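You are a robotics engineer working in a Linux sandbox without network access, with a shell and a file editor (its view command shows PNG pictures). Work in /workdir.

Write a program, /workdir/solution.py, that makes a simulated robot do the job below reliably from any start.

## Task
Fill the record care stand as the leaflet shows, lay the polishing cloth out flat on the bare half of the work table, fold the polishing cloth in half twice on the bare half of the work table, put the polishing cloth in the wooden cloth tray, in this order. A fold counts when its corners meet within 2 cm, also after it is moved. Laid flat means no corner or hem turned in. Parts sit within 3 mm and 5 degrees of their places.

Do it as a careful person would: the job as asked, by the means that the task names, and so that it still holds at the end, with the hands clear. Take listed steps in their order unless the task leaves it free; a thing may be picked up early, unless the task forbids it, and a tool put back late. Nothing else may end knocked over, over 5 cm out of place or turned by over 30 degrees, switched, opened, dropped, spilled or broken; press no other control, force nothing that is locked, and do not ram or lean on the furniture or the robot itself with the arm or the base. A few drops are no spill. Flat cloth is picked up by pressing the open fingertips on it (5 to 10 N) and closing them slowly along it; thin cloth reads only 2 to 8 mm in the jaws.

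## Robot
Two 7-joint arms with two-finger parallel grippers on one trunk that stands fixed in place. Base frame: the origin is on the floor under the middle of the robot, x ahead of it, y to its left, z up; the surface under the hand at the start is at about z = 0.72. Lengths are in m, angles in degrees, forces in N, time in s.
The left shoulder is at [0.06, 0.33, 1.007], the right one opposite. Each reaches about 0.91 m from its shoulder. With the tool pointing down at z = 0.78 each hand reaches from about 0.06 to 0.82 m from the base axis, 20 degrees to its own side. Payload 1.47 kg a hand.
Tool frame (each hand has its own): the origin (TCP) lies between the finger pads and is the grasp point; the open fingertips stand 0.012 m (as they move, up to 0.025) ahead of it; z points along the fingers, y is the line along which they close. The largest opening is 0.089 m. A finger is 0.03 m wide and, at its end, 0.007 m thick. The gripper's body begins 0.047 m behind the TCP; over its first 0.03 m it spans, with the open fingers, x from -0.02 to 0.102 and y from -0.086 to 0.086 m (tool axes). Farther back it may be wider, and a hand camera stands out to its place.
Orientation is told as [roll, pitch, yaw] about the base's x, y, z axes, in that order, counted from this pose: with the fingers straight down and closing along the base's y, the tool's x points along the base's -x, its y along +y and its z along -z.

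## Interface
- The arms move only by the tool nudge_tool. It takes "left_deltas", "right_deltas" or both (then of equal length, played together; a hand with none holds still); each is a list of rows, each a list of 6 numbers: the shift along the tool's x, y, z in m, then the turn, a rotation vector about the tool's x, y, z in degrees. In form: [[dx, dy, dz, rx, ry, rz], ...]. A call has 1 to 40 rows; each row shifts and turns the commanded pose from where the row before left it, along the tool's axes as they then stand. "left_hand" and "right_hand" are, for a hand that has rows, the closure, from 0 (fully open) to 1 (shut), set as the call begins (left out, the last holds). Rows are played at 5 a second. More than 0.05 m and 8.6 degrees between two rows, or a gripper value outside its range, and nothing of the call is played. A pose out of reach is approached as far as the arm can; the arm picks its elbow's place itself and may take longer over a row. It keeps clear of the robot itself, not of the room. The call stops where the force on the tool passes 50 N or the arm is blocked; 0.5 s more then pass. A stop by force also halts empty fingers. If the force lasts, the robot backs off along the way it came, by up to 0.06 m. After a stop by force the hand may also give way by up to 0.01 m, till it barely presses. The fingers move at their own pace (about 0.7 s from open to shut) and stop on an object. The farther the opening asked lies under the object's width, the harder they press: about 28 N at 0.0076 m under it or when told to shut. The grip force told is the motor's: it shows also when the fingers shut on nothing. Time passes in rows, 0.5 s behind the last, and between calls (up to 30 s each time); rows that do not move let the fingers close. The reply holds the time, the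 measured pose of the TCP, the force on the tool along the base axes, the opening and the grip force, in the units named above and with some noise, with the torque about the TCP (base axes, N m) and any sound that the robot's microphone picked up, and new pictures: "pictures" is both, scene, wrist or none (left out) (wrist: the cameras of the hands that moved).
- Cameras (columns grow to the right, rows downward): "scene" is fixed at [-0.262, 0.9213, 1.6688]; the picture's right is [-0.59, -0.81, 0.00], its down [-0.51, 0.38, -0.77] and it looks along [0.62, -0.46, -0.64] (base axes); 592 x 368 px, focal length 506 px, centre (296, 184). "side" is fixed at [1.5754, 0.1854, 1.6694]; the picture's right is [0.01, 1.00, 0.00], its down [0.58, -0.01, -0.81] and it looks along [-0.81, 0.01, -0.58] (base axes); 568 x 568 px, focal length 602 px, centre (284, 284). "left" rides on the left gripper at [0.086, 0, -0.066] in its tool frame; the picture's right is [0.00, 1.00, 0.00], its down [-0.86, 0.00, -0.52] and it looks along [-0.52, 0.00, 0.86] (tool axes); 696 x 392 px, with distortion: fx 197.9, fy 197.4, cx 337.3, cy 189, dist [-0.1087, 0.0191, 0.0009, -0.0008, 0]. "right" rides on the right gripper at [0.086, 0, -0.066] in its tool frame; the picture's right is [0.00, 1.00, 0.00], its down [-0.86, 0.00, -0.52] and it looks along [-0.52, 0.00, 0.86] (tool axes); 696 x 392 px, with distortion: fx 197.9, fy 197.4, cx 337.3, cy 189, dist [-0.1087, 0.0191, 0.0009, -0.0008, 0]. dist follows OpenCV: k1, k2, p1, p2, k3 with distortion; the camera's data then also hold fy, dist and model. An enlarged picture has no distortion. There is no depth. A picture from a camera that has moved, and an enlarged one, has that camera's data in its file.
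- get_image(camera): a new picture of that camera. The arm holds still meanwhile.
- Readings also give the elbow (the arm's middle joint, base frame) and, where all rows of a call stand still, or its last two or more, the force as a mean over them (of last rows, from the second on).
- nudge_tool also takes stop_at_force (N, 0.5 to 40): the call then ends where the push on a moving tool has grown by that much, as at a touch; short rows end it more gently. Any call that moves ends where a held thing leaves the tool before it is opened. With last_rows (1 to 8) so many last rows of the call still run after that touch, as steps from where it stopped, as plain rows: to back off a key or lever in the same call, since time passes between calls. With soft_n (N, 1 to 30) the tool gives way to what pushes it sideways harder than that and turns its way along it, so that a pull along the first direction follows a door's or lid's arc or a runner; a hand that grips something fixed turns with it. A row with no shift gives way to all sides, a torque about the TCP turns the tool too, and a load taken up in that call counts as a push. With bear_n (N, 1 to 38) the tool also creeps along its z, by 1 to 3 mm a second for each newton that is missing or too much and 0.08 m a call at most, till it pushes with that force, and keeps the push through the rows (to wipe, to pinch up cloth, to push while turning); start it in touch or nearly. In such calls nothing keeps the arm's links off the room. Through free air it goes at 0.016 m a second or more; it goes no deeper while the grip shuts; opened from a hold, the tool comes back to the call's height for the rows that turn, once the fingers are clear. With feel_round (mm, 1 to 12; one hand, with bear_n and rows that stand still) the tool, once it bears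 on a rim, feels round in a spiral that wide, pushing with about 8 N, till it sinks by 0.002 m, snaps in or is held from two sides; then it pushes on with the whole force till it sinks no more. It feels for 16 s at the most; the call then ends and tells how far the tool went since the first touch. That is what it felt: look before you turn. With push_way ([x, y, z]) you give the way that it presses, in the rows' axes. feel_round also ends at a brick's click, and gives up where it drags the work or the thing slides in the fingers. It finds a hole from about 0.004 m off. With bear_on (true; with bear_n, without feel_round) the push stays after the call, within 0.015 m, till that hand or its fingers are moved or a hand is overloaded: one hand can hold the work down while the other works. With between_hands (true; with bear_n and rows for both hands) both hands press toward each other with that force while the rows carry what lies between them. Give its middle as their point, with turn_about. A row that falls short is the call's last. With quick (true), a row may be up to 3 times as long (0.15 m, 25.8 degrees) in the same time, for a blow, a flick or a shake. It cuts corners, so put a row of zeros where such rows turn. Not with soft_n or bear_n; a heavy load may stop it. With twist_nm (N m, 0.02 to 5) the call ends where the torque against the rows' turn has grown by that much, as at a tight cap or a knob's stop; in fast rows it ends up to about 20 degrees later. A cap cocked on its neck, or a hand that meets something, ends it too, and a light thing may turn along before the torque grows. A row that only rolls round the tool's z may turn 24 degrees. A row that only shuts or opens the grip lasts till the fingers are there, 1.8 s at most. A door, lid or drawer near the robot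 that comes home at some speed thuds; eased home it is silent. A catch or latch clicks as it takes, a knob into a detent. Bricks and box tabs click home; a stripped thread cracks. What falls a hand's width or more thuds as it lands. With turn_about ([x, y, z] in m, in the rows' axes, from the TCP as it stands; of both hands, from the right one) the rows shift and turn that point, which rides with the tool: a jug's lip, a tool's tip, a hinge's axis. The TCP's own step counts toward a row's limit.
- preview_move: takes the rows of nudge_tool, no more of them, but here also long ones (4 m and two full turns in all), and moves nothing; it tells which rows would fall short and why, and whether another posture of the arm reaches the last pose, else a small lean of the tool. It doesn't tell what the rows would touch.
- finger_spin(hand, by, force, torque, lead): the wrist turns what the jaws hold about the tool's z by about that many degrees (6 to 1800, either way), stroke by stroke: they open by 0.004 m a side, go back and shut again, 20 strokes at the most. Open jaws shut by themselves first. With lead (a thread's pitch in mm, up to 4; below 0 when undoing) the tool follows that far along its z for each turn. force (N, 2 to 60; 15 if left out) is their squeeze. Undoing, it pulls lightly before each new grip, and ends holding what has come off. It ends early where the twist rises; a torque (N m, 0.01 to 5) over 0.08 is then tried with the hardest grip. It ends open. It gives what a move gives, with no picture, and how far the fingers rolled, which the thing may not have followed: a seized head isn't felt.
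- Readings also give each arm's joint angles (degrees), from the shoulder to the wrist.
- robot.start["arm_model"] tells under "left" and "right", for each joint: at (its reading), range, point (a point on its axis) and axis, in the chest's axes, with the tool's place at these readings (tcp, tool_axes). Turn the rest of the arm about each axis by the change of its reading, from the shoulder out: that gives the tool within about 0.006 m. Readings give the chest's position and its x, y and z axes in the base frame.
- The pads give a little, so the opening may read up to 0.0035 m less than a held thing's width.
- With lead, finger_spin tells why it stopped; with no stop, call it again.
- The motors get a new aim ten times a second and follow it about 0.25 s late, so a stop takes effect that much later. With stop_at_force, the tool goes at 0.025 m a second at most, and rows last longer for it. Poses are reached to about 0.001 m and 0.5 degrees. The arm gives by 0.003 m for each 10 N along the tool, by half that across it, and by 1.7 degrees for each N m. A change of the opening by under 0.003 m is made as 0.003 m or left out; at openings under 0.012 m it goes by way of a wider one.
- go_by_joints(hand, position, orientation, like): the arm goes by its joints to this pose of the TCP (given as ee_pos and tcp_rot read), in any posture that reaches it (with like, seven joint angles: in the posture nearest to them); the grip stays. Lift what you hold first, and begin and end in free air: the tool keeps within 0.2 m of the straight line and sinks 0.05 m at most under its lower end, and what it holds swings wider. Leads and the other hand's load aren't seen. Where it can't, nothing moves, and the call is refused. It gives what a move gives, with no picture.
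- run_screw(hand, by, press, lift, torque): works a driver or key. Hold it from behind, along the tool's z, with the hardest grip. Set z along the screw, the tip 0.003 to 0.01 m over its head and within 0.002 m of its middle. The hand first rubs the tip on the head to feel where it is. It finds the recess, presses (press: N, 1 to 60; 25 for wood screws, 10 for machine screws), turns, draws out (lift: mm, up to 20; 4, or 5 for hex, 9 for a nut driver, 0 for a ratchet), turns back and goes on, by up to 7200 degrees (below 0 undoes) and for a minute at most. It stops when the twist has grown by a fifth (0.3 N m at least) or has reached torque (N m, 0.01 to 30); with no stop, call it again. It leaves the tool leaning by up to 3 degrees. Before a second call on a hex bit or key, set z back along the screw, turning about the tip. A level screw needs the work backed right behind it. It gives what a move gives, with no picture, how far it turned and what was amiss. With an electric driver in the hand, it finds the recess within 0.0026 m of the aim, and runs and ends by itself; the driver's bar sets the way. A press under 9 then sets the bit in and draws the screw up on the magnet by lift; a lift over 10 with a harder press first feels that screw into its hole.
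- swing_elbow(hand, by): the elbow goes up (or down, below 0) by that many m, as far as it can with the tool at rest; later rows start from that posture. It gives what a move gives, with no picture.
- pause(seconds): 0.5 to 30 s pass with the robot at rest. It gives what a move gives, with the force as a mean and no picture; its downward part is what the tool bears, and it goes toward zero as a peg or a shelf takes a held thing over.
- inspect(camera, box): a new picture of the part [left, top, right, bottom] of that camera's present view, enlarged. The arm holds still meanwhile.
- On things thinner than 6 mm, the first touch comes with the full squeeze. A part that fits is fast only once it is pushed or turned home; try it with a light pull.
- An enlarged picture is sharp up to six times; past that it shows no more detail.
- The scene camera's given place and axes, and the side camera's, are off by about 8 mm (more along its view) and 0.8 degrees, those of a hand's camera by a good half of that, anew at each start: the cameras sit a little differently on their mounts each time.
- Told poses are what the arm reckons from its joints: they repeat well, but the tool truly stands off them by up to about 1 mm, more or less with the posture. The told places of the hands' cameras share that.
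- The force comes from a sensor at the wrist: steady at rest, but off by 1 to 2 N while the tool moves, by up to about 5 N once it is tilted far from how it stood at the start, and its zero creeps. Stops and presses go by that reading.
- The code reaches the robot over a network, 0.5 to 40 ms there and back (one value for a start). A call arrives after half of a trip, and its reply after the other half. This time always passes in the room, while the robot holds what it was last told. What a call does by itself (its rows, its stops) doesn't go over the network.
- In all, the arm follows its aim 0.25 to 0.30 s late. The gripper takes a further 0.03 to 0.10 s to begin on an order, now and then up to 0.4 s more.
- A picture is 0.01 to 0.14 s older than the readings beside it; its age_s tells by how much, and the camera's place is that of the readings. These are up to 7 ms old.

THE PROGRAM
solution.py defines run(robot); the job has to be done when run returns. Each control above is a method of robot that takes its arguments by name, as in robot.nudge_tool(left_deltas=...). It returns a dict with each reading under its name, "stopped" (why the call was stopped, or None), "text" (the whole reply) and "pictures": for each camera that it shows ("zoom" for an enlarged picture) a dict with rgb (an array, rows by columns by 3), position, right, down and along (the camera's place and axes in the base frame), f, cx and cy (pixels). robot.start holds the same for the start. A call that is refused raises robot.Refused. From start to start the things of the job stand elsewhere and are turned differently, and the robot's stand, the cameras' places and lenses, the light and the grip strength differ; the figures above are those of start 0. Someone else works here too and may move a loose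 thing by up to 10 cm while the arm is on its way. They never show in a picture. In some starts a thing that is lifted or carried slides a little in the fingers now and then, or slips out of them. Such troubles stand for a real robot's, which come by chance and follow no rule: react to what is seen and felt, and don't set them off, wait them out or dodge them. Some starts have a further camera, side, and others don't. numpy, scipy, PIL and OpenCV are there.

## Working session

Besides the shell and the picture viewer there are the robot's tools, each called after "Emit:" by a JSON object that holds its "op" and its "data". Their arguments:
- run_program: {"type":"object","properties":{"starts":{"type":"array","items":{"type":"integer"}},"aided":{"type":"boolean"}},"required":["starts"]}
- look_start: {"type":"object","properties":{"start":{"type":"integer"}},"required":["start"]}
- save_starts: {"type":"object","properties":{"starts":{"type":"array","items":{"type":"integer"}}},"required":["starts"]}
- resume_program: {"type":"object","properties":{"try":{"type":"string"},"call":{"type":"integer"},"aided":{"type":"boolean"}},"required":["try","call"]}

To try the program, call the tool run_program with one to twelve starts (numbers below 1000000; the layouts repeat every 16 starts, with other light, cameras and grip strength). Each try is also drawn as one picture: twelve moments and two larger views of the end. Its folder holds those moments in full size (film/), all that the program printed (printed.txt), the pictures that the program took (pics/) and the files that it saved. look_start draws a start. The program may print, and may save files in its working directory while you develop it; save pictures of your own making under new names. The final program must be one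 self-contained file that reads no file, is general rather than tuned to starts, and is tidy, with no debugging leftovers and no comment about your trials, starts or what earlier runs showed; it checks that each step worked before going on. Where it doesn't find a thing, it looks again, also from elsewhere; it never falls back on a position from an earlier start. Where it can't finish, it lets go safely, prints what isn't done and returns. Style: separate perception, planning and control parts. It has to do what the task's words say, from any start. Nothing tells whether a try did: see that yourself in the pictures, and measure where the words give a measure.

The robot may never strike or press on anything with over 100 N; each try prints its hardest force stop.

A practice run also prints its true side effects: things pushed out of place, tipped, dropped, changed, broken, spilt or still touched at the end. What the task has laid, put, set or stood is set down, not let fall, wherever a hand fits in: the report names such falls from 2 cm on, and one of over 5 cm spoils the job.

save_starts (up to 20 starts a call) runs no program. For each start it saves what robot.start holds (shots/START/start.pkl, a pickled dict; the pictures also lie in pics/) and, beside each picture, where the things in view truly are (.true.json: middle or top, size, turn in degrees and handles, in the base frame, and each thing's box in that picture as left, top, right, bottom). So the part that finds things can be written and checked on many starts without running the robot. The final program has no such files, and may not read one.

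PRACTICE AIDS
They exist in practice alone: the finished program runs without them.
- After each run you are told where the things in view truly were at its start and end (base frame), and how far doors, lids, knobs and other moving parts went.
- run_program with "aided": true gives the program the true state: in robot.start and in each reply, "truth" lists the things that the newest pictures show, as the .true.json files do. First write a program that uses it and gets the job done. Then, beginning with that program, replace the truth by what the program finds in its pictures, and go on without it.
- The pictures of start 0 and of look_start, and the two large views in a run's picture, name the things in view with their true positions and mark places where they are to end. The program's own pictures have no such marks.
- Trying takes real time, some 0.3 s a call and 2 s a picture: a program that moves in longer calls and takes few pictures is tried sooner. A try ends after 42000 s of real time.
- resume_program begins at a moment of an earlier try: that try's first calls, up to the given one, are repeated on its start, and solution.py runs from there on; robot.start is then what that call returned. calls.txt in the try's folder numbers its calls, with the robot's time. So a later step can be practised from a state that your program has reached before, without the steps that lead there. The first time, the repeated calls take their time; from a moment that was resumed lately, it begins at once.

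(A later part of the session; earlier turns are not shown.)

```bash
cd /workdir; cat > summ.py <<'E'
import json,pickle,glob,sys
for s in range(16):
    T={}
    for f in glob.glob(f'shots/{s}/pics/*.true.json'):
        for t in json.load(open(f))['things']: T[t['name']]=t
    d=pickle.load(open(f'shots/{s}/start.pkl','rb'))
    print('==',s,d['left_ee_pos'],d['right_ee_pos'],d['chest position'],list(d['pictures']), d['pictures']['scene']['position'],d['pictures']['scene']['rgb'].shape,d['pictures']['left']['f'],d['pictures']['left']['rgb'].shape)
    for n,t in T.items():
        print('   ',n,{k:v for k,v in t.items() if k not in('name','box','tilt','corners')})
E
python3 summ.py
```

```text
== 0 [0.3944, 0.474, 1.0973] [0.4624, 0.02, 1.07] [0.0001, 0.0001, 1.0071] ['scene', 'right', 'left', 'side'] [-0.262   0.9213  1.6688] (368, 592, 3) 197.9 (392, 696, 3)
    record wash bottle {'centre': [0.53, 0.615, 0.8], 'size': [0.036, 0.036, 0.105], 'yaw': -90.0, 'foot_top_z': [0.748, 0.853]}
    stylus fluid vial {'centre': [0.45, 0.435, 0.78], 'size': [0.023, 0.023, 0.064], 'yaw': -90.0, 'foot_top_z': [0.748, 0.812]}
    record weight {'centre': [0.525, 0.53, 0.766], 'size': [0.056, 0.056, 0.036], 'yaw': -90.0, 'foot_top_z': [0.748, 0.784]}
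    single adaptor {'centre': [0.448, 0.496, 0.754], 'size': [0.038, 0.038, 0.013], 'yaw': -90.0, 'foot_top_z': [0.748, 0.761]}
    velvet record brush {'centre': [0.447, 0.596, 0.763], 'size': [0.09, 0.028, 0.03], 'yaw': -86.0, 'foot_top_z': [0.748, 0.778]}
    bubble level {'centre': [0.52, 0.445, 0.757], 'size': [0.03, 0.03, 0.018], 'yaw': -90.0, 'foot_top_z': [0.748, 0.766]}
    polishing cloth {'centre': [0.554, 0.234, 0.742], 'top_z': 0.793, 'own_corners': [[0.574, 0.213, 0.721], [0.636, 0.168, 0.725], [0.55, 0.274, 0.721], [0.449, 0.256, 0.721]], 'lies_open': 0.21}
    bare half of the work table {'top': [0.65, 0.46, 0.72], 'size': [1.66, 0.54], 'yaw': -90.0}
    tray {'top': [0.518, -0.177, 0.725], 'size': [0.215, 0.215], 'yaw': -98.0}
    wooden cloth tray {'centre': [0.518, -0.177, 0.731], 'size': [0.225, 0.225, 0.022], 'yaw': -98.0, 'foot_top_z': [0.72, 0.742]}
    cream care board {'centre': [0.565, 0.53, 0.734], 'size': [0.24, 0.3, 0.028], 'yaw': -90.0, 'foot_top_z': [0.72, 0.748]}
    record care stand {'centre': [0.65, 0.53, 0.76], 'size': [0.216, 0.11, 0.024], 'yaw': -90.0, 'foot_top_z': [0.748, 0.772]}
== 1 [0.4748, 0.3978, 1.0367] [0.4608, -0.0356, 0.9925] [-0.0001, 0.0002, 1.0071] ['scene', 'right', 'left', 'side'] [1.0552 0.7144 1.902 ] (368, 592, 3) 197.9 (392, 696, 3)
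    record wash bottle {'centre': [0.63, 0.465, 0.8], 'size': [0.036, 0.036, 0.105], 'yaw': -90.0, 'foot_top_z': [0.748, 0.853]}
    stylus fluid vial {'centre': [0.55, 0.285, 0.78], 'size': [0.023, 0.023, 0.064], 'yaw': -90.0, 'foot_top_z': [0.748, 0.812]}
    record weight {'centre': [0.625, 0.38, 0.766], 'size': [0.056, 0.056, 0.036], 'yaw': -90.0, 'foot_top_z': [0.748, 0.784]}
    single adaptor {'centre': [0.548, 0.346, 0.754], 'size': [0.038, 0.038, 0.013], 'yaw': -90.0, 'foot_top_z': [0.748, 0.761]}
    velvet record brush {'centre': [0.547, 0.446, 0.763], 'size': [0.09, 0.028, 0.03], 'yaw': -86.0, 'foot_top_z': [0.748, 0.778]}
    bubble level {'centre': [0.62, 0.295, 0.757], 'size': [0.03, 0.03, 0.018], 'yaw': -90.0, 'foot_top_z': [0.748, 0.766]}
    polishing cloth {'centre': [0.654, 0.084, 0.742], 'top_z': 0.793, 'own_corners': [[0.674, 0.063, 0.721], [0.736, 0.018, 0.725], [0.65, 0.124, 0.721], [0.548, 0.106, 0.721]], 'lies_open': 0.21}
    bare half of the work table {'top': [0.75, 0.31, 0.72], 'size': [1.66, 0.54], 'yaw': -90.0}
    tray {'top': [0.616, -0.298, 0.725], 'size': [0.215, 0.215], 'yaw': -94.0}
    cream care board {'centre': [0.665, 0.38, 0.734], 'size': [0.24, 0.3, 0.028], 'yaw': -90.0, 'foot_top_z': [0.72, 0.748]}
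    record care stand {'centre': [0.75, 0.38, 0.76], 'size': [0.216, 0.11, 0.024], 'yaw': -90.0, 'foot_top_z': [0.748, 0.772]}
    wooden cloth tray {'centre': [0.616, -0.298, 0.731], 'size': [0.225, 0.225, 0.022], 'yaw': -94.0, 'foot_top_z': [0.72, 0.742]}
== 2 [0.4304, 0.3885, 1.045] [0.462, -0.029, 1.0184] [-0.0, -0.0, 1.007] ['scene', 'right', 'left', 'side'] [0.5007 0.7701 1.618 ] (368, 592, 3) 197.9 (392, 696, 3)
    record wash bottle {'centre': [0.58, 0.515, 0.8], 'size': [0.036, 0.036, 0.105], 'yaw': -90.0, 'foot_top_z': [0.748, 0.853]}
    stylus fluid vial {'centre': [0.5, 0.335, 0.78], 'size': [0.023, 0.023, 0.064], 'yaw': -90.0, 'foot_top_z': [0.748, 0.812]}
    record weight {'centre': [0.575, 0.43, 0.766], 'size': [0.056, 0.056, 0.036], 'yaw': -90.0, 'foot_top_z': [0.748, 0.784]}
    single adaptor {'centre': [0.498, 0.396, 0.754], 'size': [0.038, 0.038, 0.013], 'yaw': -90.0, 'foot_top_z': [0.748, 0.761]}
    velvet record brush {'centre': [0.497, 0.496, 0.763], 'size': [0.09, 0.028, 0.03], 'yaw': -86.0, 'foot_top_z': [0.748, 0.778]}
    bubble level {'centre': [0.57, 0.345, 0.757], 'size': [0.03, 0.03, 0.018], 'yaw': -90.0, 'foot_top_z': [0.748, 0.766]}
    polishing cloth {'centre': [0.604, 0.134, 0.742], 'top_z': 0.793, 'own_corners': [[0.624, 0.113, 0.721], [0.686, 0.068, 0.725], [0.6, 0.174, 0.721], [0.499, 0.156, 0.721]], 'lies_open': 0.21}
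    bare half of the work table {'top': [0.7, 0.36, 0.72], 'size': [1.66, 0.54], 'yaw': -90.0}
    tray {'top': [0.553, -0.254, 0.725], 'size': [0.215, 0.215], 'yaw': -89.0}
    cream care board {'centre': [0.615, 0.43, 0.734], 'size': [0.24, 0.3, 0.028], 'yaw': -90.0, 'foot_top_z': [0.72, 0.748]}
    wooden cloth tray {'centre': [0.553, -0.254, 0.731], 'size': [0.225, 0.225, 0.022], 'yaw': -89.0, 'foot_top_z': [0.72, 0.742]}
    record care stand {'centre': [0.7, 0.43, 0.76], 'size': [0.216, 0.11, 0.024], 'yaw': -90.0, 'foot_top_z': [0.748, 0.772]}
== 3 [0.4133, 0.5171, 1.0968] [0.4626, 0.0148, 0.9997] [-0.0, -0.0001, 1.007] ['scene', 'right', 'left', 'side'] [0.4926 0.9389 1.421 ] (368, 592, 3) 197.9 (392, 696, 3)
    record wash bottle {'centre': [0.63, 0.565, 0.8], 'size': [0.036, 0.036, 0.105], 'yaw': -90.0, 'foot_top_z': [0.748, 0.853]}
    stylus fluid vial {'centre': [0.55, 0.385, 0.78], 'size': [0.023, 0.023, 0.064], 'yaw': -90.0, 'foot_top_z': [0.748, 0.812]}
    record weight {'centre': [0.625, 0.48, 0.766], 'size': [0.056, 0.056, 0.036], 'yaw': -90.0, 'foot_top_z': [0.748, 0.784]}
    single adaptor {'centre': [0.548, 0.446, 0.754], 'size': [0.038, 0.038, 0.013], 'yaw': -90.0, 'foot_top_z': [0.748, 0.761]}
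    velvet record brush {'centre': [0.547, 0.546, 0.763], 'size': [0.09, 0.028, 0.03], 'yaw': -86.0, 'foot_top_z': [0.748, 0.778]}
    bubble level {'centre': [0.62, 0.395, 0.757], 'size': [0.03, 0.03, 0.018], 'yaw': -90.0, 'foot_top_z': [0.748, 0.766]}
    polishing cloth {'centre': [0.654, 0.184, 0.742], 'top_z': 0.793, 'own_corners': [[0.674, 0.163, 0.721], [0.736, 0.118, 0.725], [0.65, 0.224, 0.721], [0.549, 0.206, 0.721]], 'lies_open': 0.21}
    bare half of the work table {'top': [0.75, 0.41, 0.72], 'size': [1.66, 0.54], 'yaw': -90.0}
    tray {'top': [0.617, -0.22, 0.725], 'size': [0.215, 0.215], 'yaw': -90.0}
    wooden cloth tray {'centre': [0.617, -0.22, 0.731], 'size': [0.225, 0.225, 0.022], 'yaw': -90.0, 'foot_top_z': [0.72, 0.742]}
    cream care board {'centre': [0.665, 0.48, 0.734], 'size': [0.24, 0.3, 0.028], 'yaw': -90.0, 'foot_top_z': [0.72, 0.748]}
== 4 [0.4421, 0.4385, 1.0727] [0.3889, -0.0474, 1.0846] [-0.0002, -0.0001, 1.007] ['scene', 'right', 'left', 'side'] [1.071  0.5878 1.4578] (368, 592, 3) 197.9 (392, 696, 3)
    record wash bottle {'centre': [0.58, 0.465, 0.8], 'size': [0.036, 0.036, 0.105], 'yaw': -90.0, 'foot_top_z': [0.748, 0.853]}
    stylus fluid vial {'centre': [0.5, 0.285, 0.78], 'size': [0.023, 0.023, 0.064], 'yaw': -90.0, 'foot_top_z': [0.748, 0.812]}
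    record weight {'centre': [0.575, 0.38, 0.766], 'size': [0.056, 0.056, 0.036], 'yaw': -90.0, 'foot_top_z': [0.748, 0.784]}
    single adaptor {'centre': [0.498, 0.346, 0.754], 'size': [0.038, 0.038, 0.013], 'yaw': -90.0, 'foot_top_z': [0.748, 0.761]}
    velvet record brush {'centre': [0.497, 0.446, 0.763], 'size': [0.09, 0.028, 0.03], 'yaw': -86.0, 'foot_top_z': [0.748, 0.778]}
    bubble level {'centre': [0.57, 0.295, 0.757], 'size': [0.03, 0.03, 0.018], 'yaw': -90.0, 'foot_top_z': [0.748, 0.766]}
    polishing cloth {'centre': [0.604, 0.084, 0.742], 'top_z': 0.793, 'own_corners': [[0.624, 0.063, 0.721], [0.686, 0.018, 0.725], [0.6, 0.124, 0.721], [0.498, 0.106, 0.721]], 'lies_open': 0.21}
    bare half of the work table {'top': [0.7, 0.31, 0.72], 'size': [1.66, 0.54], 'yaw': -90.0}
    tray {'top': [0.576, -0.257, 0.725], 'size': [0.215, 0.215], 'yaw': -91.0}
    cream care board {'centre': [0.615, 0.38, 0.734], 'size': [0.24, 0.3, 0.028], 'yaw': -90.0, 'foot_top_z': [0.72, 0.748]}
    record care stand {'centre': [0.7, 0.38, 0.76], 'size': [0.216, 0.11, 0.024], 'yaw': -90.0, 'foot_top_z': [0.748, 0.772]}
== 5 [0.44, 0.491, 1.0908] [0.3904, 0.0317, 1.0951] [0.0, 0.0, 1.0071] ['scene', 'right', 'left', 'side'] [-0.1829  1.325   1.967 ] (368, 592, 3) 197.9 (392, 696, 3)
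    record wash bottle {'centre': [0.48, 0.565, 0.8], 'size': [0.036, 0.036, 0.105], 'yaw': -90.0, 'foot_top_z': [0.748, 0.853]}
    stylus fluid vial {'centre': [0.4, 0.385, 0.78], 'size': [0.023, 0.023, 0.064], 'yaw': -90.0, 'foot_top_z': [0.748, 0.812]}
    record weight {'centre': [0.475, 0.48, 0.766], 'size': [0.056, 0.056, 0.036], 'yaw': -90.0, 'foot_top_z': [0.748, 0.784]}
    single adaptor {'centre': [0.398, 0.446, 0.754], 'size': [0.038, 0.038, 0.013], 'yaw': -90.0, 'foot_top_z': [0.748, 0.761]}
    velvet record brush {'centre': [0.397, 0.546, 0.763], 'size': [0.09, 0.028, 0.03], 'yaw': -86.0, 'foot_top_z': [0.748, 0.778]}
    bubble level {'centre': [0.47, 0.395, 0.757], 'size': [0.03, 0.03, 0.018], 'yaw': -90.0, 'foot_top_z': [0.748, 0.766]}
    polishing cloth {'centre': [0.504, 0.184, 0.742], 'top_z': 0.793, 'own_corners': [[0.524, 0.163, 0.721], [0.586, 0.118, 0.725], [0.5, 0.224, 0.721], [0.399, 0.206, 0.721]], 'lies_open': 0.21}
    bare half of the work table {'top': [0.6, 0.41, 0.72], 'size': [1.66, 0.54], 'yaw': -90.0}
    tray {'top': [0.453, -0.154, 0.725], 'size': [0.215, 0.215], 'yaw': -92.0}
    cream care board {'centre': [0.515, 0.48, 0.734], 'size': [0.24, 0.3, 0.028], 'yaw': -90.0, 'foot_top_z': [0.72, 0.748]}
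    record care stand {'centre': [0.6, 0.48, 0.76], 'size': [0.216, 0.11, 0.024], 'yaw': -90.0, 'foot_top_z': [0.748, 0.772]}
    wooden cloth tray {'centre': [0.453, -0.154, 0.731], 'size': [0.225, 0.225, 0.022], 'yaw': -92.0, 'foot_top_z': [0.72, 0.742]}
== 6 [0.428, 0.482, 1.0971] [0.5058, 0.0217, 1.0521] [0.0001, 0.0, 1.007] ['scene', 'right', 'left', 'side'] [0.3393 0.8973 1.9375] (368, 592, 3) 197.9 (392, 696, 3)
    record wash bottle {'centre': [0.63, 0.565, 0.8], 'size': [0.036, 0.036, 0.105], 'yaw': -90.0, 'foot_top_z': [0.748, 0.853]}
    stylus fluid vial {'centre': [0.55, 0.385, 0.78], 'size': [0.023, 0.023, 0.064], 'yaw': -90.0, 'foot_top_z': [0.748, 0.812]}
    record weight {'centre': [0.625, 0.48, 0.766], 'size': [0.056, 0.056, 0.036], 'yaw': -90.0, 'foot_top_z': [0.748, 0.784]}
    single adaptor {'centre': [0.548, 0.446, 0.754], 'size': [0.038, 0.038, 0.013], 'yaw': -90.0, 'foot_top_z': [0.748, 0.761]}
    velvet record brush {'centre': [0.547, 0.546, 0.763], 'size': [0.09, 0.028, 0.03], 'yaw': -86.0, 'foot_top_z': [0.748, 0.778]}
    bubble level {'centre': [0.62, 0.395, 0.757], 'size': [0.03, 0.03, 0.018], 'yaw': -90.0, 'foot_top_z': [0.748, 0.766]}
    polishing cloth {'centre': [0.654, 0.185, 0.742], 'top_z': 0.793, 'own_corners': [[0.674, 0.163, 0.721], [0.736, 0.118, 0.725], [0.65, 0.224, 0.721], [0.548, 0.206, 0.721]], 'lies_open': 0.21}
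    bare half of the work table {'top': [0.75, 0.41, 0.72], 'size': [1.66, 0.54], 'yaw': -90.0}
    tray {'top': [0.607, -0.22, 0.725], 'size': [0.215, 0.215], 'yaw': -86.0}
    wooden cloth tray {'centre': [0.607, -0.22, 0.731], 'size': [0.225, 0.225, 0.022], 'yaw': -86.0, 'foot_top_z': [0.72, 0.742]}
    cream care board {'centre': [0.665, 0.48, 0.734], 'size': [0.24, 0.3, 0.028], 'yaw': -90.0, 'foot_top_z': [0.72, 0.748]}
== 7 [0.4, 0.3543, 1.0859] [0.4612, 0.0356, 1.0319] [0.0, 0.0, 1.0068] ['scene', 'right', 'left', 'side'] [0.4814 0.6861 1.6866] (368, 592, 3) 197.9 (392, 696, 3)
    record wash bottle {'centre': [0.63, 0.515, 0.8], 'size': [0.036, 0.036, 0.105], 'yaw': -90.0, 'foot_top_z': [0.748, 0.853]}
    stylus fluid vial {'centre': [0.55, 0.335, 0.78], 'size': [0.023, 0.023, 0.064], 'yaw': -90.0, 'foot_top_z': [0.748, 0.812]}
    record weight {'centre': [0.625, 0.43, 0.766], 'size': [0.056, 0.056, 0.036], 'yaw': -90.0, 'foot_top_z': [0.748, 0.784]}
    single adaptor {'centre': [0.548, 0.396, 0.754], 'size': [0.038, 0.038, 0.013], 'yaw': -90.0, 'foot_top_z': [0.748, 0.761]}
    velvet record brush {'centre': [0.547, 0.496, 0.763], 'size': [0.09, 0.028, 0.03], 'yaw': -86.0, 'foot_top_z': [0.748, 0.778]}
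    bubble level {'centre': [0.62, 0.345, 0.757], 'size': [0.03, 0.03, 0.018], 'yaw': -90.0, 'foot_top_z': [0.748, 0.766]}
    polishing cloth {'centre': [0.654, 0.134, 0.742], 'top_z': 0.793, 'own_corners': [[0.674, 0.113, 0.721], [0.736, 0.068, 0.725], [0.65, 0.174, 0.721], [0.549, 0.156, 0.721]], 'lies_open': 0.21}
    bare half of the work table {'top': [0.75, 0.36, 0.72], 'size': [1.66, 0.54], 'yaw': -90.0}
    tray {'top': [0.622, -0.26, 0.725], 'size': [0.215, 0.215], 'yaw': -89.0}
    cream care board {'centre': [0.665, 0.43, 0.734], 'size': [0.24, 0.3, 0.028], 'yaw': -90.0, 'foot_top_z': [0.72, 0.748]}
== 8 [0.3594, 0.5304, 1.0968] [0.4626, 0.0127, 1.0618] [-0.0001, 0.0002, 1.0071] ['scene', 'right', 'left', 'side'] [ 0.2387 -0.9118  1.5692] (368, 592, 3) 197.9 (392, 696, 3)
    record wash bottle {'centre': [0.53, 0.565, 0.8], 'size': [0.036, 0.036, 0.105], 'yaw': -90.0, 'foot_top_z': [0.748, 0.853]}
    stylus fluid vial {'centre': [0.45, 0.385, 0.78], 'size': [0.023, 0.023, 0.064], 'yaw': -90.0, 'foot_top_z': [0.748, 0.812]}
    record weight {'centre': [0.525, 0.48, 0.766], 'size': [0.056, 0.056, 0.036], 'yaw': -90.0, 'foot_top_z': [0.748, 0.784]}
    single adaptor {'centre': [0.448, 0.446, 0.754], 'size': [0.038, 0.038, 0.013], 'yaw': -90.0, 'foot_top_z': [0.748, 0.761]}
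    velvet record brush {'centre': [0.447, 0.546, 0.763], 'size': [0.09, 0.028, 0.03], 'yaw': -86.0, 'foot_top_z': [0.748, 0.778]}
    bubble level {'centre': [0.52, 0.395, 0.757], 'size': [0.03, 0.03, 0.018], 'yaw': -90.0, 'foot_top_z': [0.748, 0.766]}
    polishing cloth {'centre': [0.554, 0.185, 0.742], 'top_z': 0.793, 'own_corners': [[0.574, 0.163, 0.721], [0.636, 0.118, 0.725], [0.55, 0.224, 0.721], [0.448, 0.206, 0.721]], 'lies_open': 0.21}
    bare half of the work table {'top': [0.65, 0.41, 0.72], 'size': [1.66, 0.54], 'yaw': -90.0}
    tray {'top': [0.509, -0.18, 0.725], 'size': [0.215, 0.215], 'yaw': -92.0}
    wooden cloth tray {'centre': [0.509, -0.18, 0.731], 'size': [0.225, 0.225, 0.022], 'yaw': -92.0, 'foot_top_z': [0.72, 0.742]}
    cream care board {'centre': [0.565, 0.48, 0.734], 'size': [0.24, 0.3, 0.028], 'yaw': -90.0, 'foot_top_z': [0.72, 0.748]}
== 9 [0.446, 0.4439, 1.0956] [0.3907, -0.0286, 1.0849] [0.0002, 0.0001, 1.0069] ['scene', 'right', 'left', 'side'] [ 0.2733 -0.6583  1.481 ] (368, 592, 3) 197.9 (392, 696, 3)
    record wash bottle {'centre': [0.53, 0.465, 0.8], 'size': [0.036, 0.036, 0.105], 'yaw': -90.0, 'foot_top_z': [0.748, 0.853]}
    stylus fluid vial {'centre': [0.45, 0.285, 0.78], 'size': [0.023, 0.023, 0.064], 'yaw': -90.0, 'foot_top_z': [0.748, 0.812]}
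    record weight {'centre': [0.525, 0.38, 0.766], 'size': [0.056, 0.056, 0.036], 'yaw': -90.0, 'foot_top_z': [0.748, 0.784]}
    single adaptor {'centre': [0.448, 0.346, 0.754], 'size': [0.038, 0.038, 0.013], 'yaw': -90.0, 'foot_top_z': [0.748, 0.761]}
    velvet record brush {'centre': [0.447, 0.446, 0.763], 'size': [0.09, 0.028, 0.03], 'yaw': -86.0, 'foot_top_z': [0.748, 0.778]}
    bubble level {'centre': [0.52, 0.295, 0.757], 'size': [0.03, 0.03, 0.018], 'yaw': -90.0, 'foot_top_z': [0.748, 0.766]}
    polishing cloth {'centre': [0.554, 0.084, 0.742], 'top_z': 0.793, 'own_corners': [[0.574, 0.063, 0.721], [0.636, 0.018, 0.725], [0.55, 0.124, 0.721], [0.448, 0.106, 0.721]], 'lies_open': 0.21}
    bare half of the work table {'top': [0.65, 0.31, 0.72], 'size': [1.66, 0.54], 'yaw': -90.0}
    tray {'top': [0.507, -0.275, 0.725], 'size': [0.215, 0.215], 'yaw': -88.0}
    cream care board {'centre': [0.565, 0.38, 0.734], 'size': [0.24, 0.3, 0.028], 'yaw': -90.0, 'foot_top_z': [0.72, 0.748]}
    record care stand {'centre': [0.65, 0.38, 0.76], 'size': [0.216, 0.11, 0.024], 'yaw': -90.0, 'foot_top_z': [0.748, 0.772]}
== 10 [0.4637, 0.4422, 0.9976] [0.4617, -0.026, 1.0902] [-0.0002, 0.0, 1.0071] ['scene', 'right', 'left', 'side'] [ 0.1016 -0.6657  1.4146] (368, 592, 3) 197.9 (392, 696, 3)
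    record wash bottle {'centre': [0.53, 0.465, 0.8], 'size': [0.036, 0.036, 0.105], 'yaw': -90.0, 'foot_top_z': [0.748, 0.853]}
    stylus fluid vial {'centre': [0.45, 0.285, 0.78], 'size': [0.023, 0.023, 0.064], 'yaw': -90.0, 'foot_top_z': [0.748, 0.812]}
    record weight {'centre': [0.525, 0.38, 0.766], 'size': [0.056, 0.056, 0.036], 'yaw': -90.0, 'foot_top_z': [0.748, 0.784]}
    single adaptor {'centre': [0.448, 0.346, 0.754], 'size': [0.038, 0.038, 0.013], 'yaw': -90.0, 'foot_top_z': [0.748, 0.761]}
    velvet record brush {'centre': [0.447, 0.446, 0.763], 'size': [0.09, 0.028, 0.03], 'yaw': -86.0, 'foot_top_z': [0.748, 0.778]}
    bubble level {'centre': [0.52, 0.295, 0.757], 'size': [0.03, 0.03, 0.018], 'yaw': -90.0, 'foot_top_z': [0.748, 0.766]}
    polishing cloth {'centre': [0.554, 0.084, 0.742], 'top_z': 0.793, 'own_corners': [[0.574, 0.063, 0.721], [0.636, 0.018, 0.725], [0.55, 0.124, 0.721], [0.448, 0.106, 0.721]], 'lies_open': 0.21}
    bare half of the work table {'top': [0.65, 0.31, 0.72], 'size': [1.66, 0.54], 'yaw': -90.0}
    tray {'top': [0.525, -0.285, 0.725], 'size': [0.215, 0.215], 'yaw': -90.0}
    cream care board {'centre': [0.565, 0.38, 0.734], 'size': [0.24, 0.3, 0.028], 'yaw': -90.0, 'foot_top_z': [0.72, 0.748]}
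    record care stand {'centre': [0.65, 0.38, 0.76], 'size': [0.216, 0.11, 0.024], 'yaw': -90.0, 'foot_top_z': [0.748, 0.772]}
== 11 [0.423, 0.4812, 1.0562] [0.4614, -0.0399, 0.9944] [0.0001, 0.0, 1.007] ['scene', 'right', 'left', 'side'] [1.2141 0.1377 1.5718] (368, 592, 3) 197.9 (392, 696, 3)
    record wash bottle {'centre': [0.63, 0.515, 0.8], 'size': [0.036, 0.036, 0.105], 'yaw': -90.0, 'foot_top_z': [0.748, 0.853]}
    stylus fluid vial {'centre': [0.55, 0.335, 0.78], 'size': [0.023, 0.023, 0.064], 'yaw': -90.0, 'foot_top_z': [0.748, 0.812]}
    record weight {'centre': [0.625, 0.43, 0.766], 'size': [0.056, 0.056, 0.036], 'yaw': -90.0, 'foot_top_z': [0.748, 0.784]}
    single adaptor {'centre': [0.548, 0.396, 0.754], 'size': [0.038, 0.038, 0.013], 'yaw': -90.0, 'foot_top_z': [0.748, 0.761]}
    velvet record brush {'centre': [0.547, 0.496, 0.763], 'size': [0.09, 0.028, 0.03], 'yaw': -86.0, 'foot_top_z': [0.748, 0.778]}
    bubble level {'centre': [0.62, 0.345, 0.757], 'size': [0.03, 0.03, 0.018], 'yaw': -90.0, 'foot_top_z': [0.748, 0.766]}
    polishing cloth {'centre': [0.654, 0.134, 0.742], 'top_z': 0.793, 'own_corners': [[0.674, 0.113, 0.721], [0.736, 0.068, 0.725], [0.65, 0.174, 0.721], [0.549, 0.156, 0.721]], 'lies_open': 0.21}
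    bare half of the work table {'top': [0.75, 0.36, 0.72], 'size': [1.66, 0.54], 'yaw': -90.0}
    tray {'top': [0.605, -0.218, 0.725], 'size': [0.215, 0.215], 'yaw': -92.0}
    wooden cloth tray {'centre': [0.605, -0.218, 0.731], 'size': [0.225, 0.225, 0.022], 'yaw': -92.0, 'foot_top_z': [0.72, 0.742]}
    cream care board {'centre': [0.665, 0.43, 0.734], 'size': [0.24, 0.3, 0.028], 'yaw': -90.0, 'foot_top_z': [0.72, 0.748]}
    record care stand {'centre': [0.75, 0.43, 0.76], 'size': [0.216, 0.11, 0.024], 'yaw': -90.0, 'foot_top_z': [0.748, 0.772]}
== 12 [0.4258, 0.3439, 1.0616] [0.4617, 0.0266, 1.0299] [-0.0002, -0.0001, 1.007] ['scene', 'right', 'left', 'side'] [0.2489 0.7328 1.512 ] (368, 592, 3) 197.9 (392, 696, 3)
    record wash bottle {'centre': [0.63, 0.515, 0.8], 'size': [0.036, 0.036, 0.105], 'yaw': -90.0, 'foot_top_z': [0.748, 0.853]}
    stylus fluid vial {'centre': [0.55, 0.335, 0.78], 'size': [0.023, 0.023, 0.064], 'yaw': -90.0, 'foot_top_z': [0.748, 0.812]}
    record weight {'centre': [0.625, 0.43, 0.766], 'size': [0.056, 0.056, 0.036], 'yaw': -90.0, 'foot_top_z': [0.748, 0.784]}
    single adaptor {'centre': [0.548, 0.396, 0.754], 'size': [0.038, 0.038, 0.013], 'yaw': -90.0, 'foot_top_z': [0.748, 0.761]}
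    velvet record brush {'centre': [0.547, 0.496, 0.763], 'size': [0.09, 0.028, 0.03], 'yaw': -86.0, 'foot_top_z': [0.748, 0.778]}
    bubble level {'centre': [0.62, 0.345, 0.757], 'size': [0.03, 0.03, 0.018], 'yaw': -90.0, 'foot_top_z': [0.748, 0.766]}
    polishing cloth {'centre': [0.654, 0.135, 0.742], 'top_z': 0.793, 'own_corners': [[0.674, 0.113, 0.721], [0.736, 0.068, 0.725], [0.65, 0.174, 0.721], [0.548, 0.156, 0.721]], 'lies_open': 0.21}
    bare half of the work table {'top': [0.75, 0.36, 0.72], 'size': [1.66, 0.54], 'yaw': -90.0}
    tray {'top': [0.619, -0.259, 0.725], 'size': [0.215, 0.215], 'yaw': -96.0}
    cream care board {'centre': [0.665, 0.43, 0.734], 'size': [0.24, 0.3, 0.028], 'yaw': -90.0, 'foot_top_z': [0.72, 0.748]}
    wooden cloth tray {'centre': [0.619, -0.259, 0.731], 'size': [0.225, 0.225, 0.022], 'yaw': -96.0, 'foot_top_z': [0.72, 0.742]}
== 13 [0.4339, 0.5047, 0.9911] [0.4618, 0.025, 1.0219] [0.0, 0.0001, 1.0072] ['scene', 'right', 'left', 'side'] [ 0.0642 -0.6822  1.3756] (368, 592, 3) 197.9 (392, 696, 3)
    record wash bottle {'centre': [0.48, 0.465, 0.8], 'size': [0.036, 0.036, 0.105], 'yaw': -90.0, 'foot_top_z': [0.748, 0.853]}
    stylus fluid vial {'centre': [0.4, 0.285, 0.78], 'size': [0.023, 0.023, 0.064], 'yaw': -90.0, 'foot_top_z': [0.748, 0.812]}
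    record weight {'centre': [0.475, 0.38, 0.766], 'size': [0.056, 0.056, 0.036], 'yaw': -90.0, 'foot_top_z': [0.748, 0.784]}
    single adaptor {'centre': [0.398, 0.346, 0.754], 'size': [0.038, 0.038, 0.013], 'yaw': -90.0, 'foot_top_z': [0.748, 0.761]}
    velvet record brush {'centre': [0.397, 0.446, 0.763], 'size': [0.09, 0.028, 0.03], 'yaw': -86.0, 'foot_top_z': [0.748, 0.778]}
    bubble level {'centre': [0.47, 0.295, 0.757], 'size': [0.03, 0.03, 0.018], 'yaw': -90.0, 'foot_top_z': [0.748, 0.766]}
    polishing cloth {'centre': [0.504, 0.085, 0.742], 'top_z': 0.793, 'own_corners': [[0.524, 0.063, 0.721], [0.586, 0.018, 0.725], [0.5, 0.124, 0.721], [0.398, 0.106, 0.721]], 'lies_open': 0.21}
    bare half of the work table {'top': [0.6, 0.31, 0.72], 'size': [1.66, 0.54], 'yaw': -90.0}
    tray {'top': [0.458, -0.29, 0.725], 'size': [0.215, 0.215], 'yaw': -88.0}
    cream care board {'centre': [0.515, 0.38, 0.734], 'size': [0.24, 0.3, 0.028], 'yaw': -90.0, 'foot_top_z': [0.72, 0.748]}
    record care stand {'centre': [0.6, 0.38, 0.76], 'size': [0.216, 0.11, 0.024], 'yaw': -90.0, 'foot_top_z': [0.748, 0.772]}
    wooden cloth tray {'centre': [0.458, -0.29, 0.731], 'size': [0.225, 0.225, 0.022], 'yaw': -88.0, 'foot_top_z': [0.72, 0.742]}
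    leaflet {'centre': [0.802, 0.227, 0.853], 'size': [0.42, 0.193, 0.265], 'yaw': -94.0, 'foot_top_z': [0.72, 0.985]}
== 14 [0.3183, 0.4472, 1.0674] [0.4625, 0.011, 1.0819] [0.0, 0.0, 1.007] ['scene', 'right', 'left', 'side'] [-0.0079  1.1604  1.6673] (368, 592, 3) 197.9 (392, 696, 3)
    record wash bottle {'centre': [0.48, 0.615, 0.8], 'size': [0.036, 0.036, 0.105], 'yaw': -90.0, 'foot_top_z': [0.748, 0.853]}
    stylus fluid vial {'centre': [0.4, 0.435, 0.78], 'size': [0.023, 0.023, 0.064], 'yaw': -90.0, 'foot_top_z': [0.748, 0.812]}
    record weight {'centre': [0.475, 0.53, 0.766], 'size': [0.056, 0.056, 0.036], 'yaw': -90.0, 'foot_top_z': [0.748, 0.784]}
    single adaptor {'centre': [0.398, 0.496, 0.754], 'size': [0.038, 0.038, 0.013], 'yaw': -90.0, 'foot_top_z': [0.748, 0.761]}
    velvet record brush {'centre': [0.397, 0.596, 0.763], 'size': [0.09, 0.028, 0.03], 'yaw': -86.0, 'foot_top_z': [0.748, 0.778]}
    bubble level {'centre': [0.47, 0.445, 0.757], 'size': [0.03, 0.03, 0.018], 'yaw': -90.0, 'foot_top_z': [0.748, 0.766]}
    polishing cloth {'centre': [0.504, 0.234, 0.742], 'top_z': 0.793, 'own_corners': [[0.524, 0.213, 0.721], [0.586, 0.168, 0.725], [0.5, 0.274, 0.721], [0.399, 0.256, 0.721]], 'lies_open': 0.21}
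    bare half of the work table {'top': [0.6, 0.46, 0.72], 'size': [1.66, 0.54], 'yaw': -90.0}
    tray {'top': [0.468, -0.134, 0.725], 'size': [0.215, 0.215], 'yaw': -97.0}
    wooden cloth tray {'centre': [0.468, -0.134, 0.731], 'size': [0.225, 0.225, 0.022], 'yaw': -97.0, 'foot_top_z': [0.72, 0.742]}
    cream care board {'centre': [0.515, 0.53, 0.734], 'size': [0.24, 0.3, 0.028], 'yaw': -90.0, 'foot_top_z': [0.72, 0.748]}
    record care stand {'centre': [0.6, 0.53, 0.76], 'size': [0.216, 0.11, 0.024], 'yaw': -90.0, 'foot_top_z': [0.748, 0.772]}
== 15 [0.4983, 0.3878, 1.0279] [0.39, -0.0347, 1.0661] [0.0001, -0.0, 1.007] ['scene', 'right', 'left', 'side'] [ 0.3707 -0.5267  1.5937] (368, 592, 3) 197.9 (392, 696, 3)
    record wash bottle {'centre': [0.63, 0.465, 0.8], 'size': [0.036, 0.036, 0.105], 'yaw': -90.0, 'foot_top_z': [0.748, 0.853]}
    stylus fluid vial {'centre': [0.55, 0.285, 0.78], 'size': [0.023, 0.023, 0.064], 'yaw': -90.0, 'foot_top_z': [0.748, 0.812]}
    record weight {'centre': [0.625, 0.38, 0.766], 'size': [0.056, 0.056, 0.036], 'yaw': -90.0, 'foot_top_z': [0.748, 0.784]}
    single adaptor {'centre': [0.548, 0.346, 0.754], 'size': [0.038, 0.038, 0.013], 'yaw': -90.0, 'foot_top_z': [0.748, 0.761]}
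    velvet record brush {'centre': [0.547, 0.446, 0.763], 'size': [0.09, 0.028, 0.03], 'yaw': -86.0, 'foot_top_z': [0.748, 0.778]}
    bubble level {'centre': [0.62, 0.295, 0.757], 'size': [0.03, 0.03, 0.018], 'yaw': -90.0, 'foot_top_z': [0.748, 0.766]}
    polishing cloth {'centre': [0.654, 0.084, 0.742], 'top_z': 0.793, 'own_corners': [[0.674, 0.063, 0.721], [0.736, 0.018, 0.725], [0.65, 0.124, 0.721], [0.548, 0.106, 0.721]], 'lies_open': 0.21}
    bare half of the work table {'top': [0.75, 0.31, 0.72], 'size': [1.66, 0.54], 'yaw': -90.0}
    tray {'top': [0.609, -0.284, 0.725], 'size': [0.215, 0.215], 'yaw': -94.0}
    cream care board {'centre': [0.665, 0.38, 0.734], 'size': [0.24, 0.3, 0.028], 'yaw': -90.0, 'foot_top_z': [0.72, 0.748]}
    record care stand {'centre': [0.75, 0.38, 0.76], 'size': [0.216, 0.11, 0.024], 'yaw': -90.0, 'foot_top_z': [0.748, 0.772]}
```

```bash
cd /workdir; mkdir -p v; cat > mont.py <<'E'
import sys,cv2,numpy as np
def mont(files,out,cols,scale=1.0):
    ims=[cv2.imread(f) if isinstance(f,str) else f for f in files]
    ims=[cv2.resize(i,None,fx=scale,fy=scale,interpolation=cv2.INTER_AREA if scale<1 else cv2.INTER_CUBIC) for i in ims]
    h=max(i.shape[0] for i in ims);w=max(i.shape[1] for i in ims)
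    rows=(len(ims)+cols-1)//cols
    M=np.zeros((rows*h,cols*w,3),np.uint8)
    for k,i in enumerate(ims):
        M[k//cols*h:k//cols*h+i.shape[0],k%cols*w:k%cols*w+i.shape[1]]=i
    cv2.imwrite(out,M)
if __name__=='__main__':
    mont(sys.argv[4:],sys.argv[1],int(sys.argv[2]),float(sys.argv[3]))
E
python3 mont.py v/sc_a.png 3 1 shots/{0,1,2,3,4,5,6,7,8}/pics/000_scene.png; python3 mont.py v/sc_b.png 3 1 shots/{9,10,11,12,13,14,15}/pics/000_scene.png
```

```text
(no output)
```

View /workdir/v/sc_a.png

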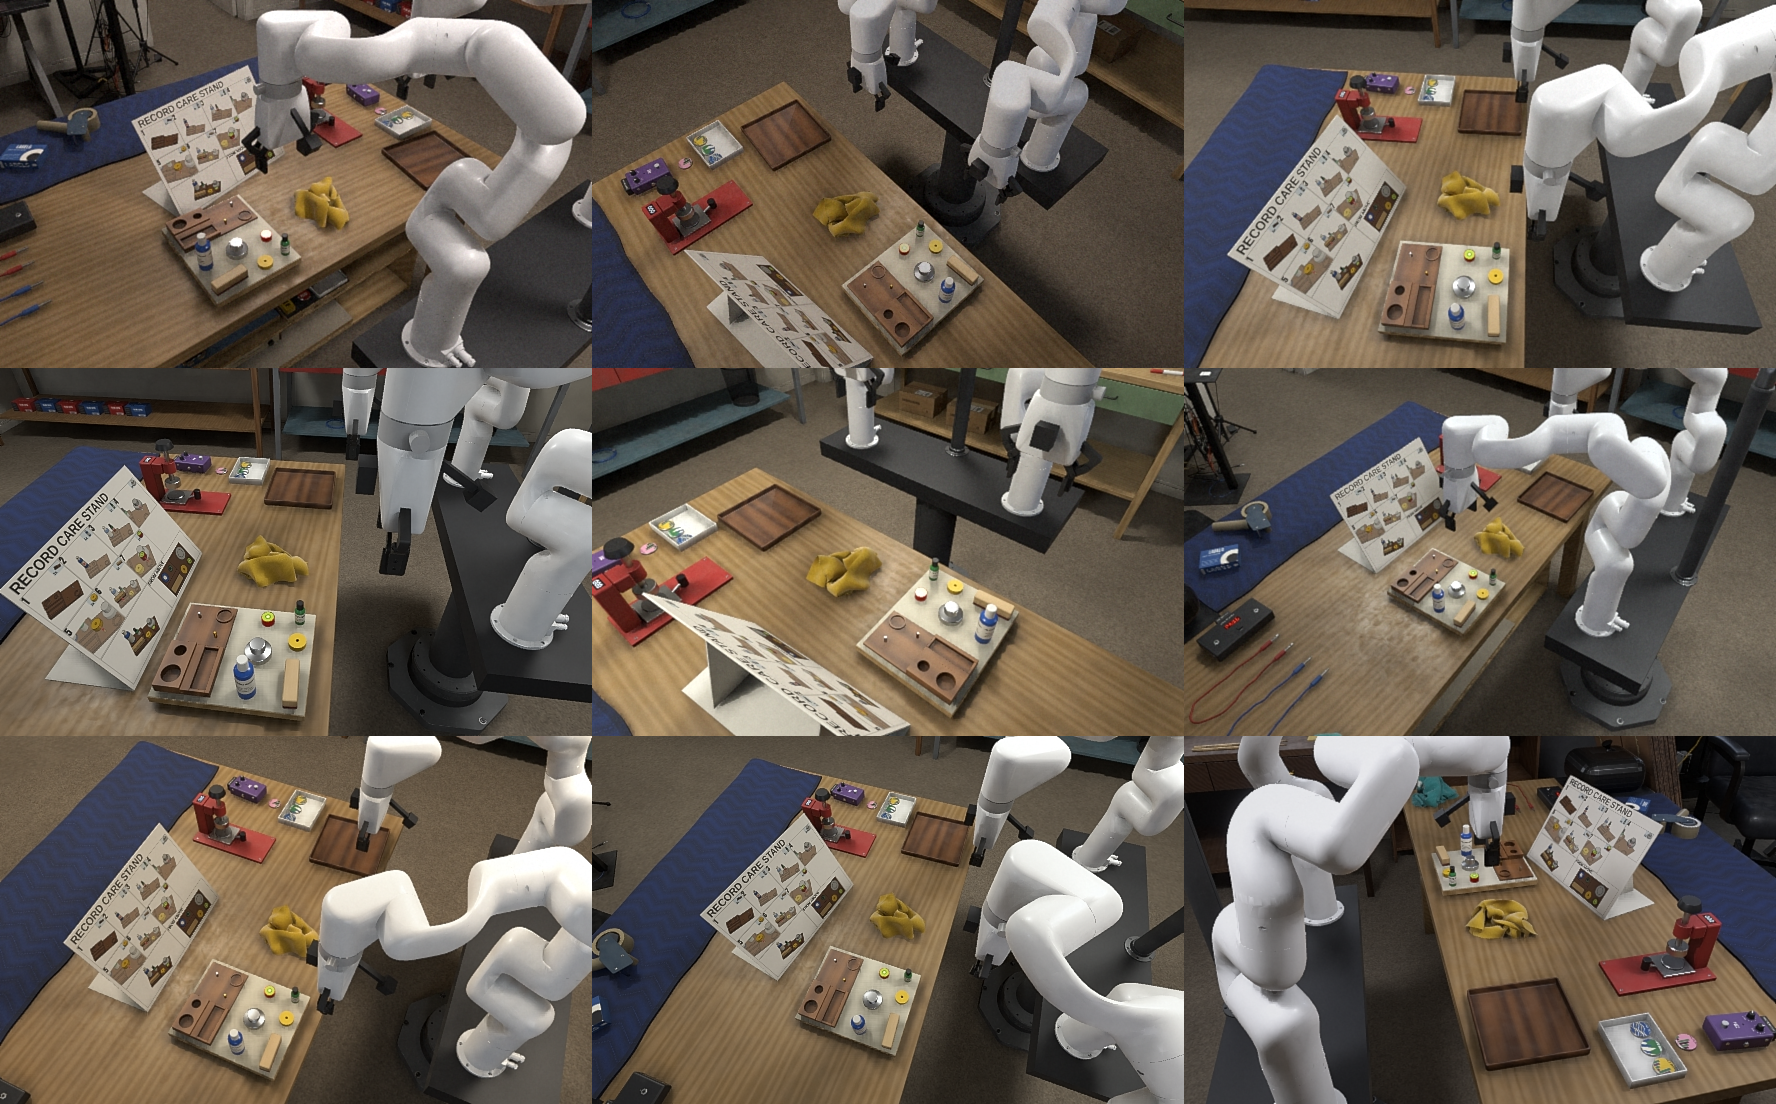

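View /workdir/v/sc_b.png

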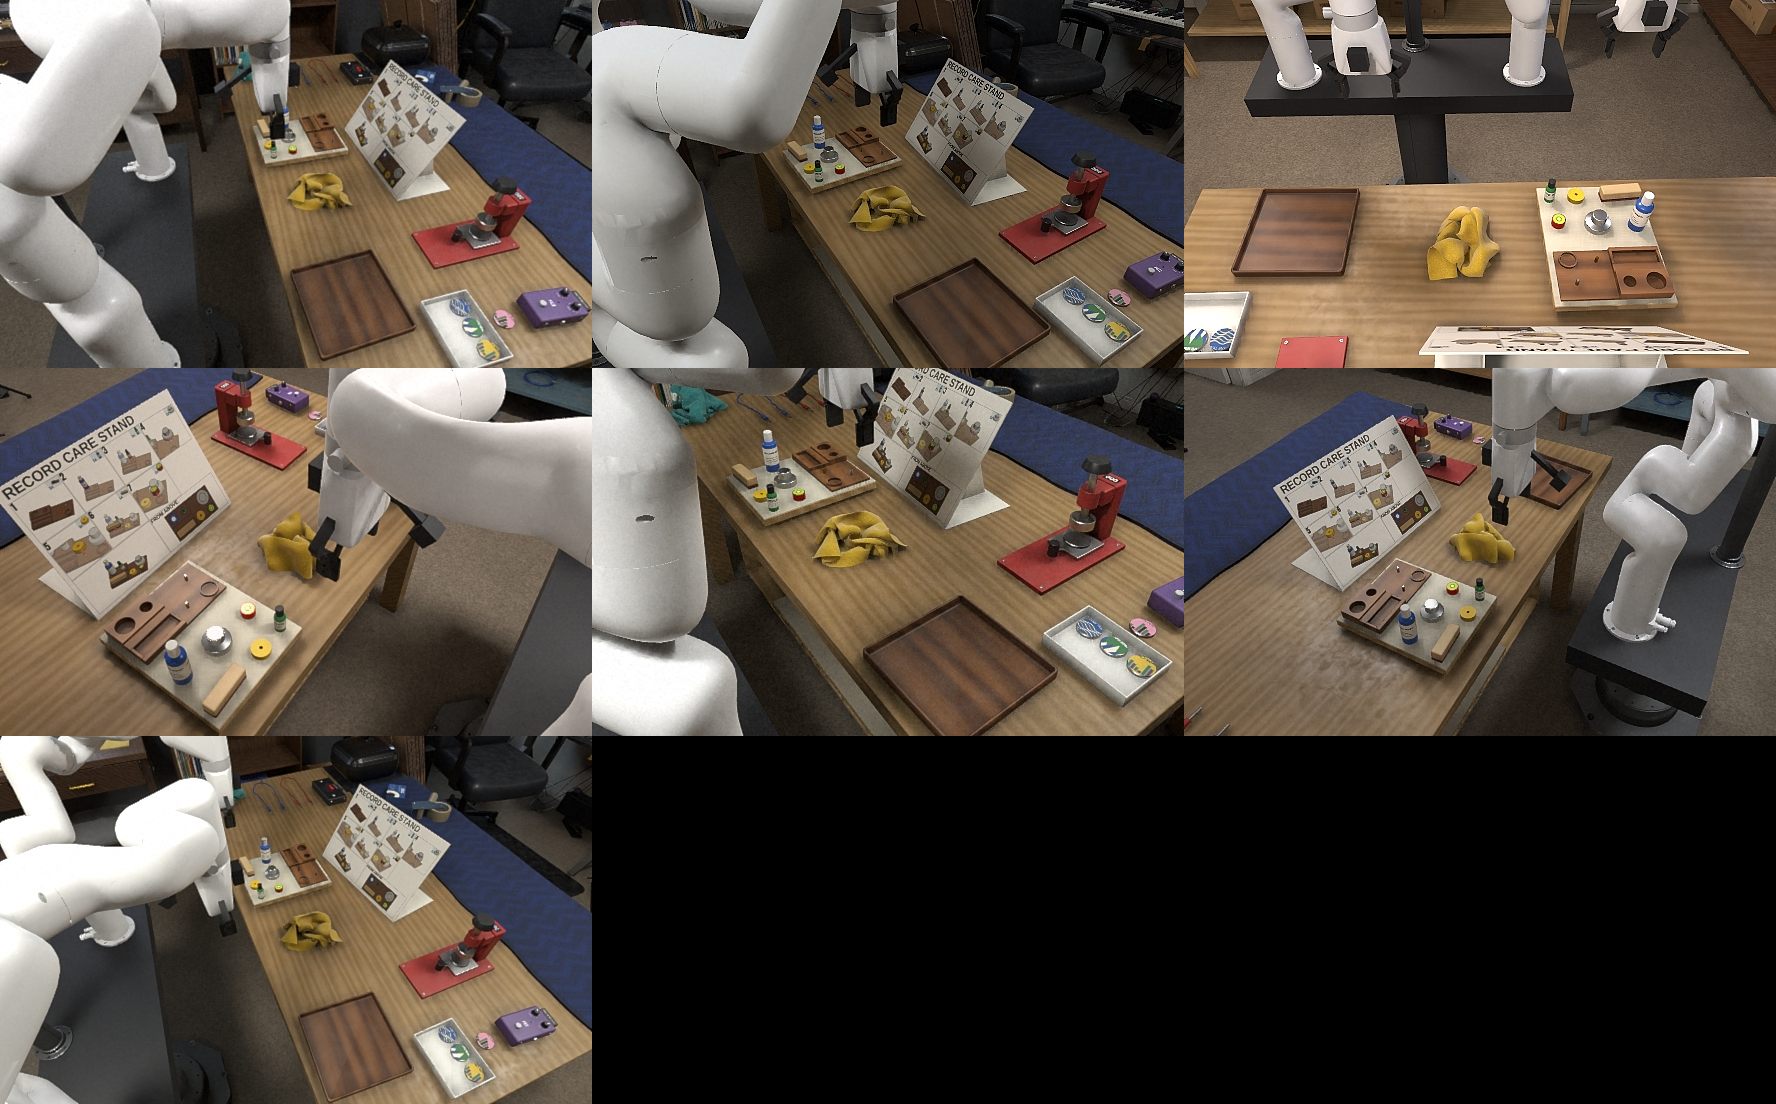

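```bash
cd /workdir; cat > solution.py <<'E'
import numpy as np, cv2, os, sys
def run(robot):
    print(os.getcwd(), sys.path, os.listdir('.'), __file__ if '__file__' in globals() else None)
    print([a for a in dir(robot) if not a.startswith('_')])
    for cam,box in [('scene',[0,10,250,260]),('scene',[0,30,130,160]),('scene',[90,15,220,145]),('scene',[30,110,160,240]),('scene',[120,80,250,210]),('scene',[90,185,260,365])]:
        r=robot.inspect(camera=cam,box=box)
        print({k:(v if k!='rgb' else v.shape) for k,v in r['pictures']['zoom'].items()})
    print(r.keys()); print(r['text'])
    r=robot.inspect(camera='left',box=[250,100,450,300])
    print({k:(v if k!='rgb' else v.shape) for k,v in r['pictures']['zoom'].items()})
    r=robot.inspect(camera='left',box=[0,0,696,392])
    print({k:(v if k!='rgb' else v.shape) for k,v in r['pictures']['zoom'].items()})
    r=robot.inspect(camera='left',box=[300,150,380,200])
    print({k:(v if k!='rgb' else v.shape) for k,v in r['pictures']['zoom'].items()})
    r=robot.preview_move(left_deltas=[[-0.2,0,0.1,0,0,0],[-0.3,0,0,0,0,0]])
    print(r)
    r=robot.nudge_tool(left_deltas=[[0,0,0.01,0,0,0]])
    print(r)
E
```

```text
(no output)
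```

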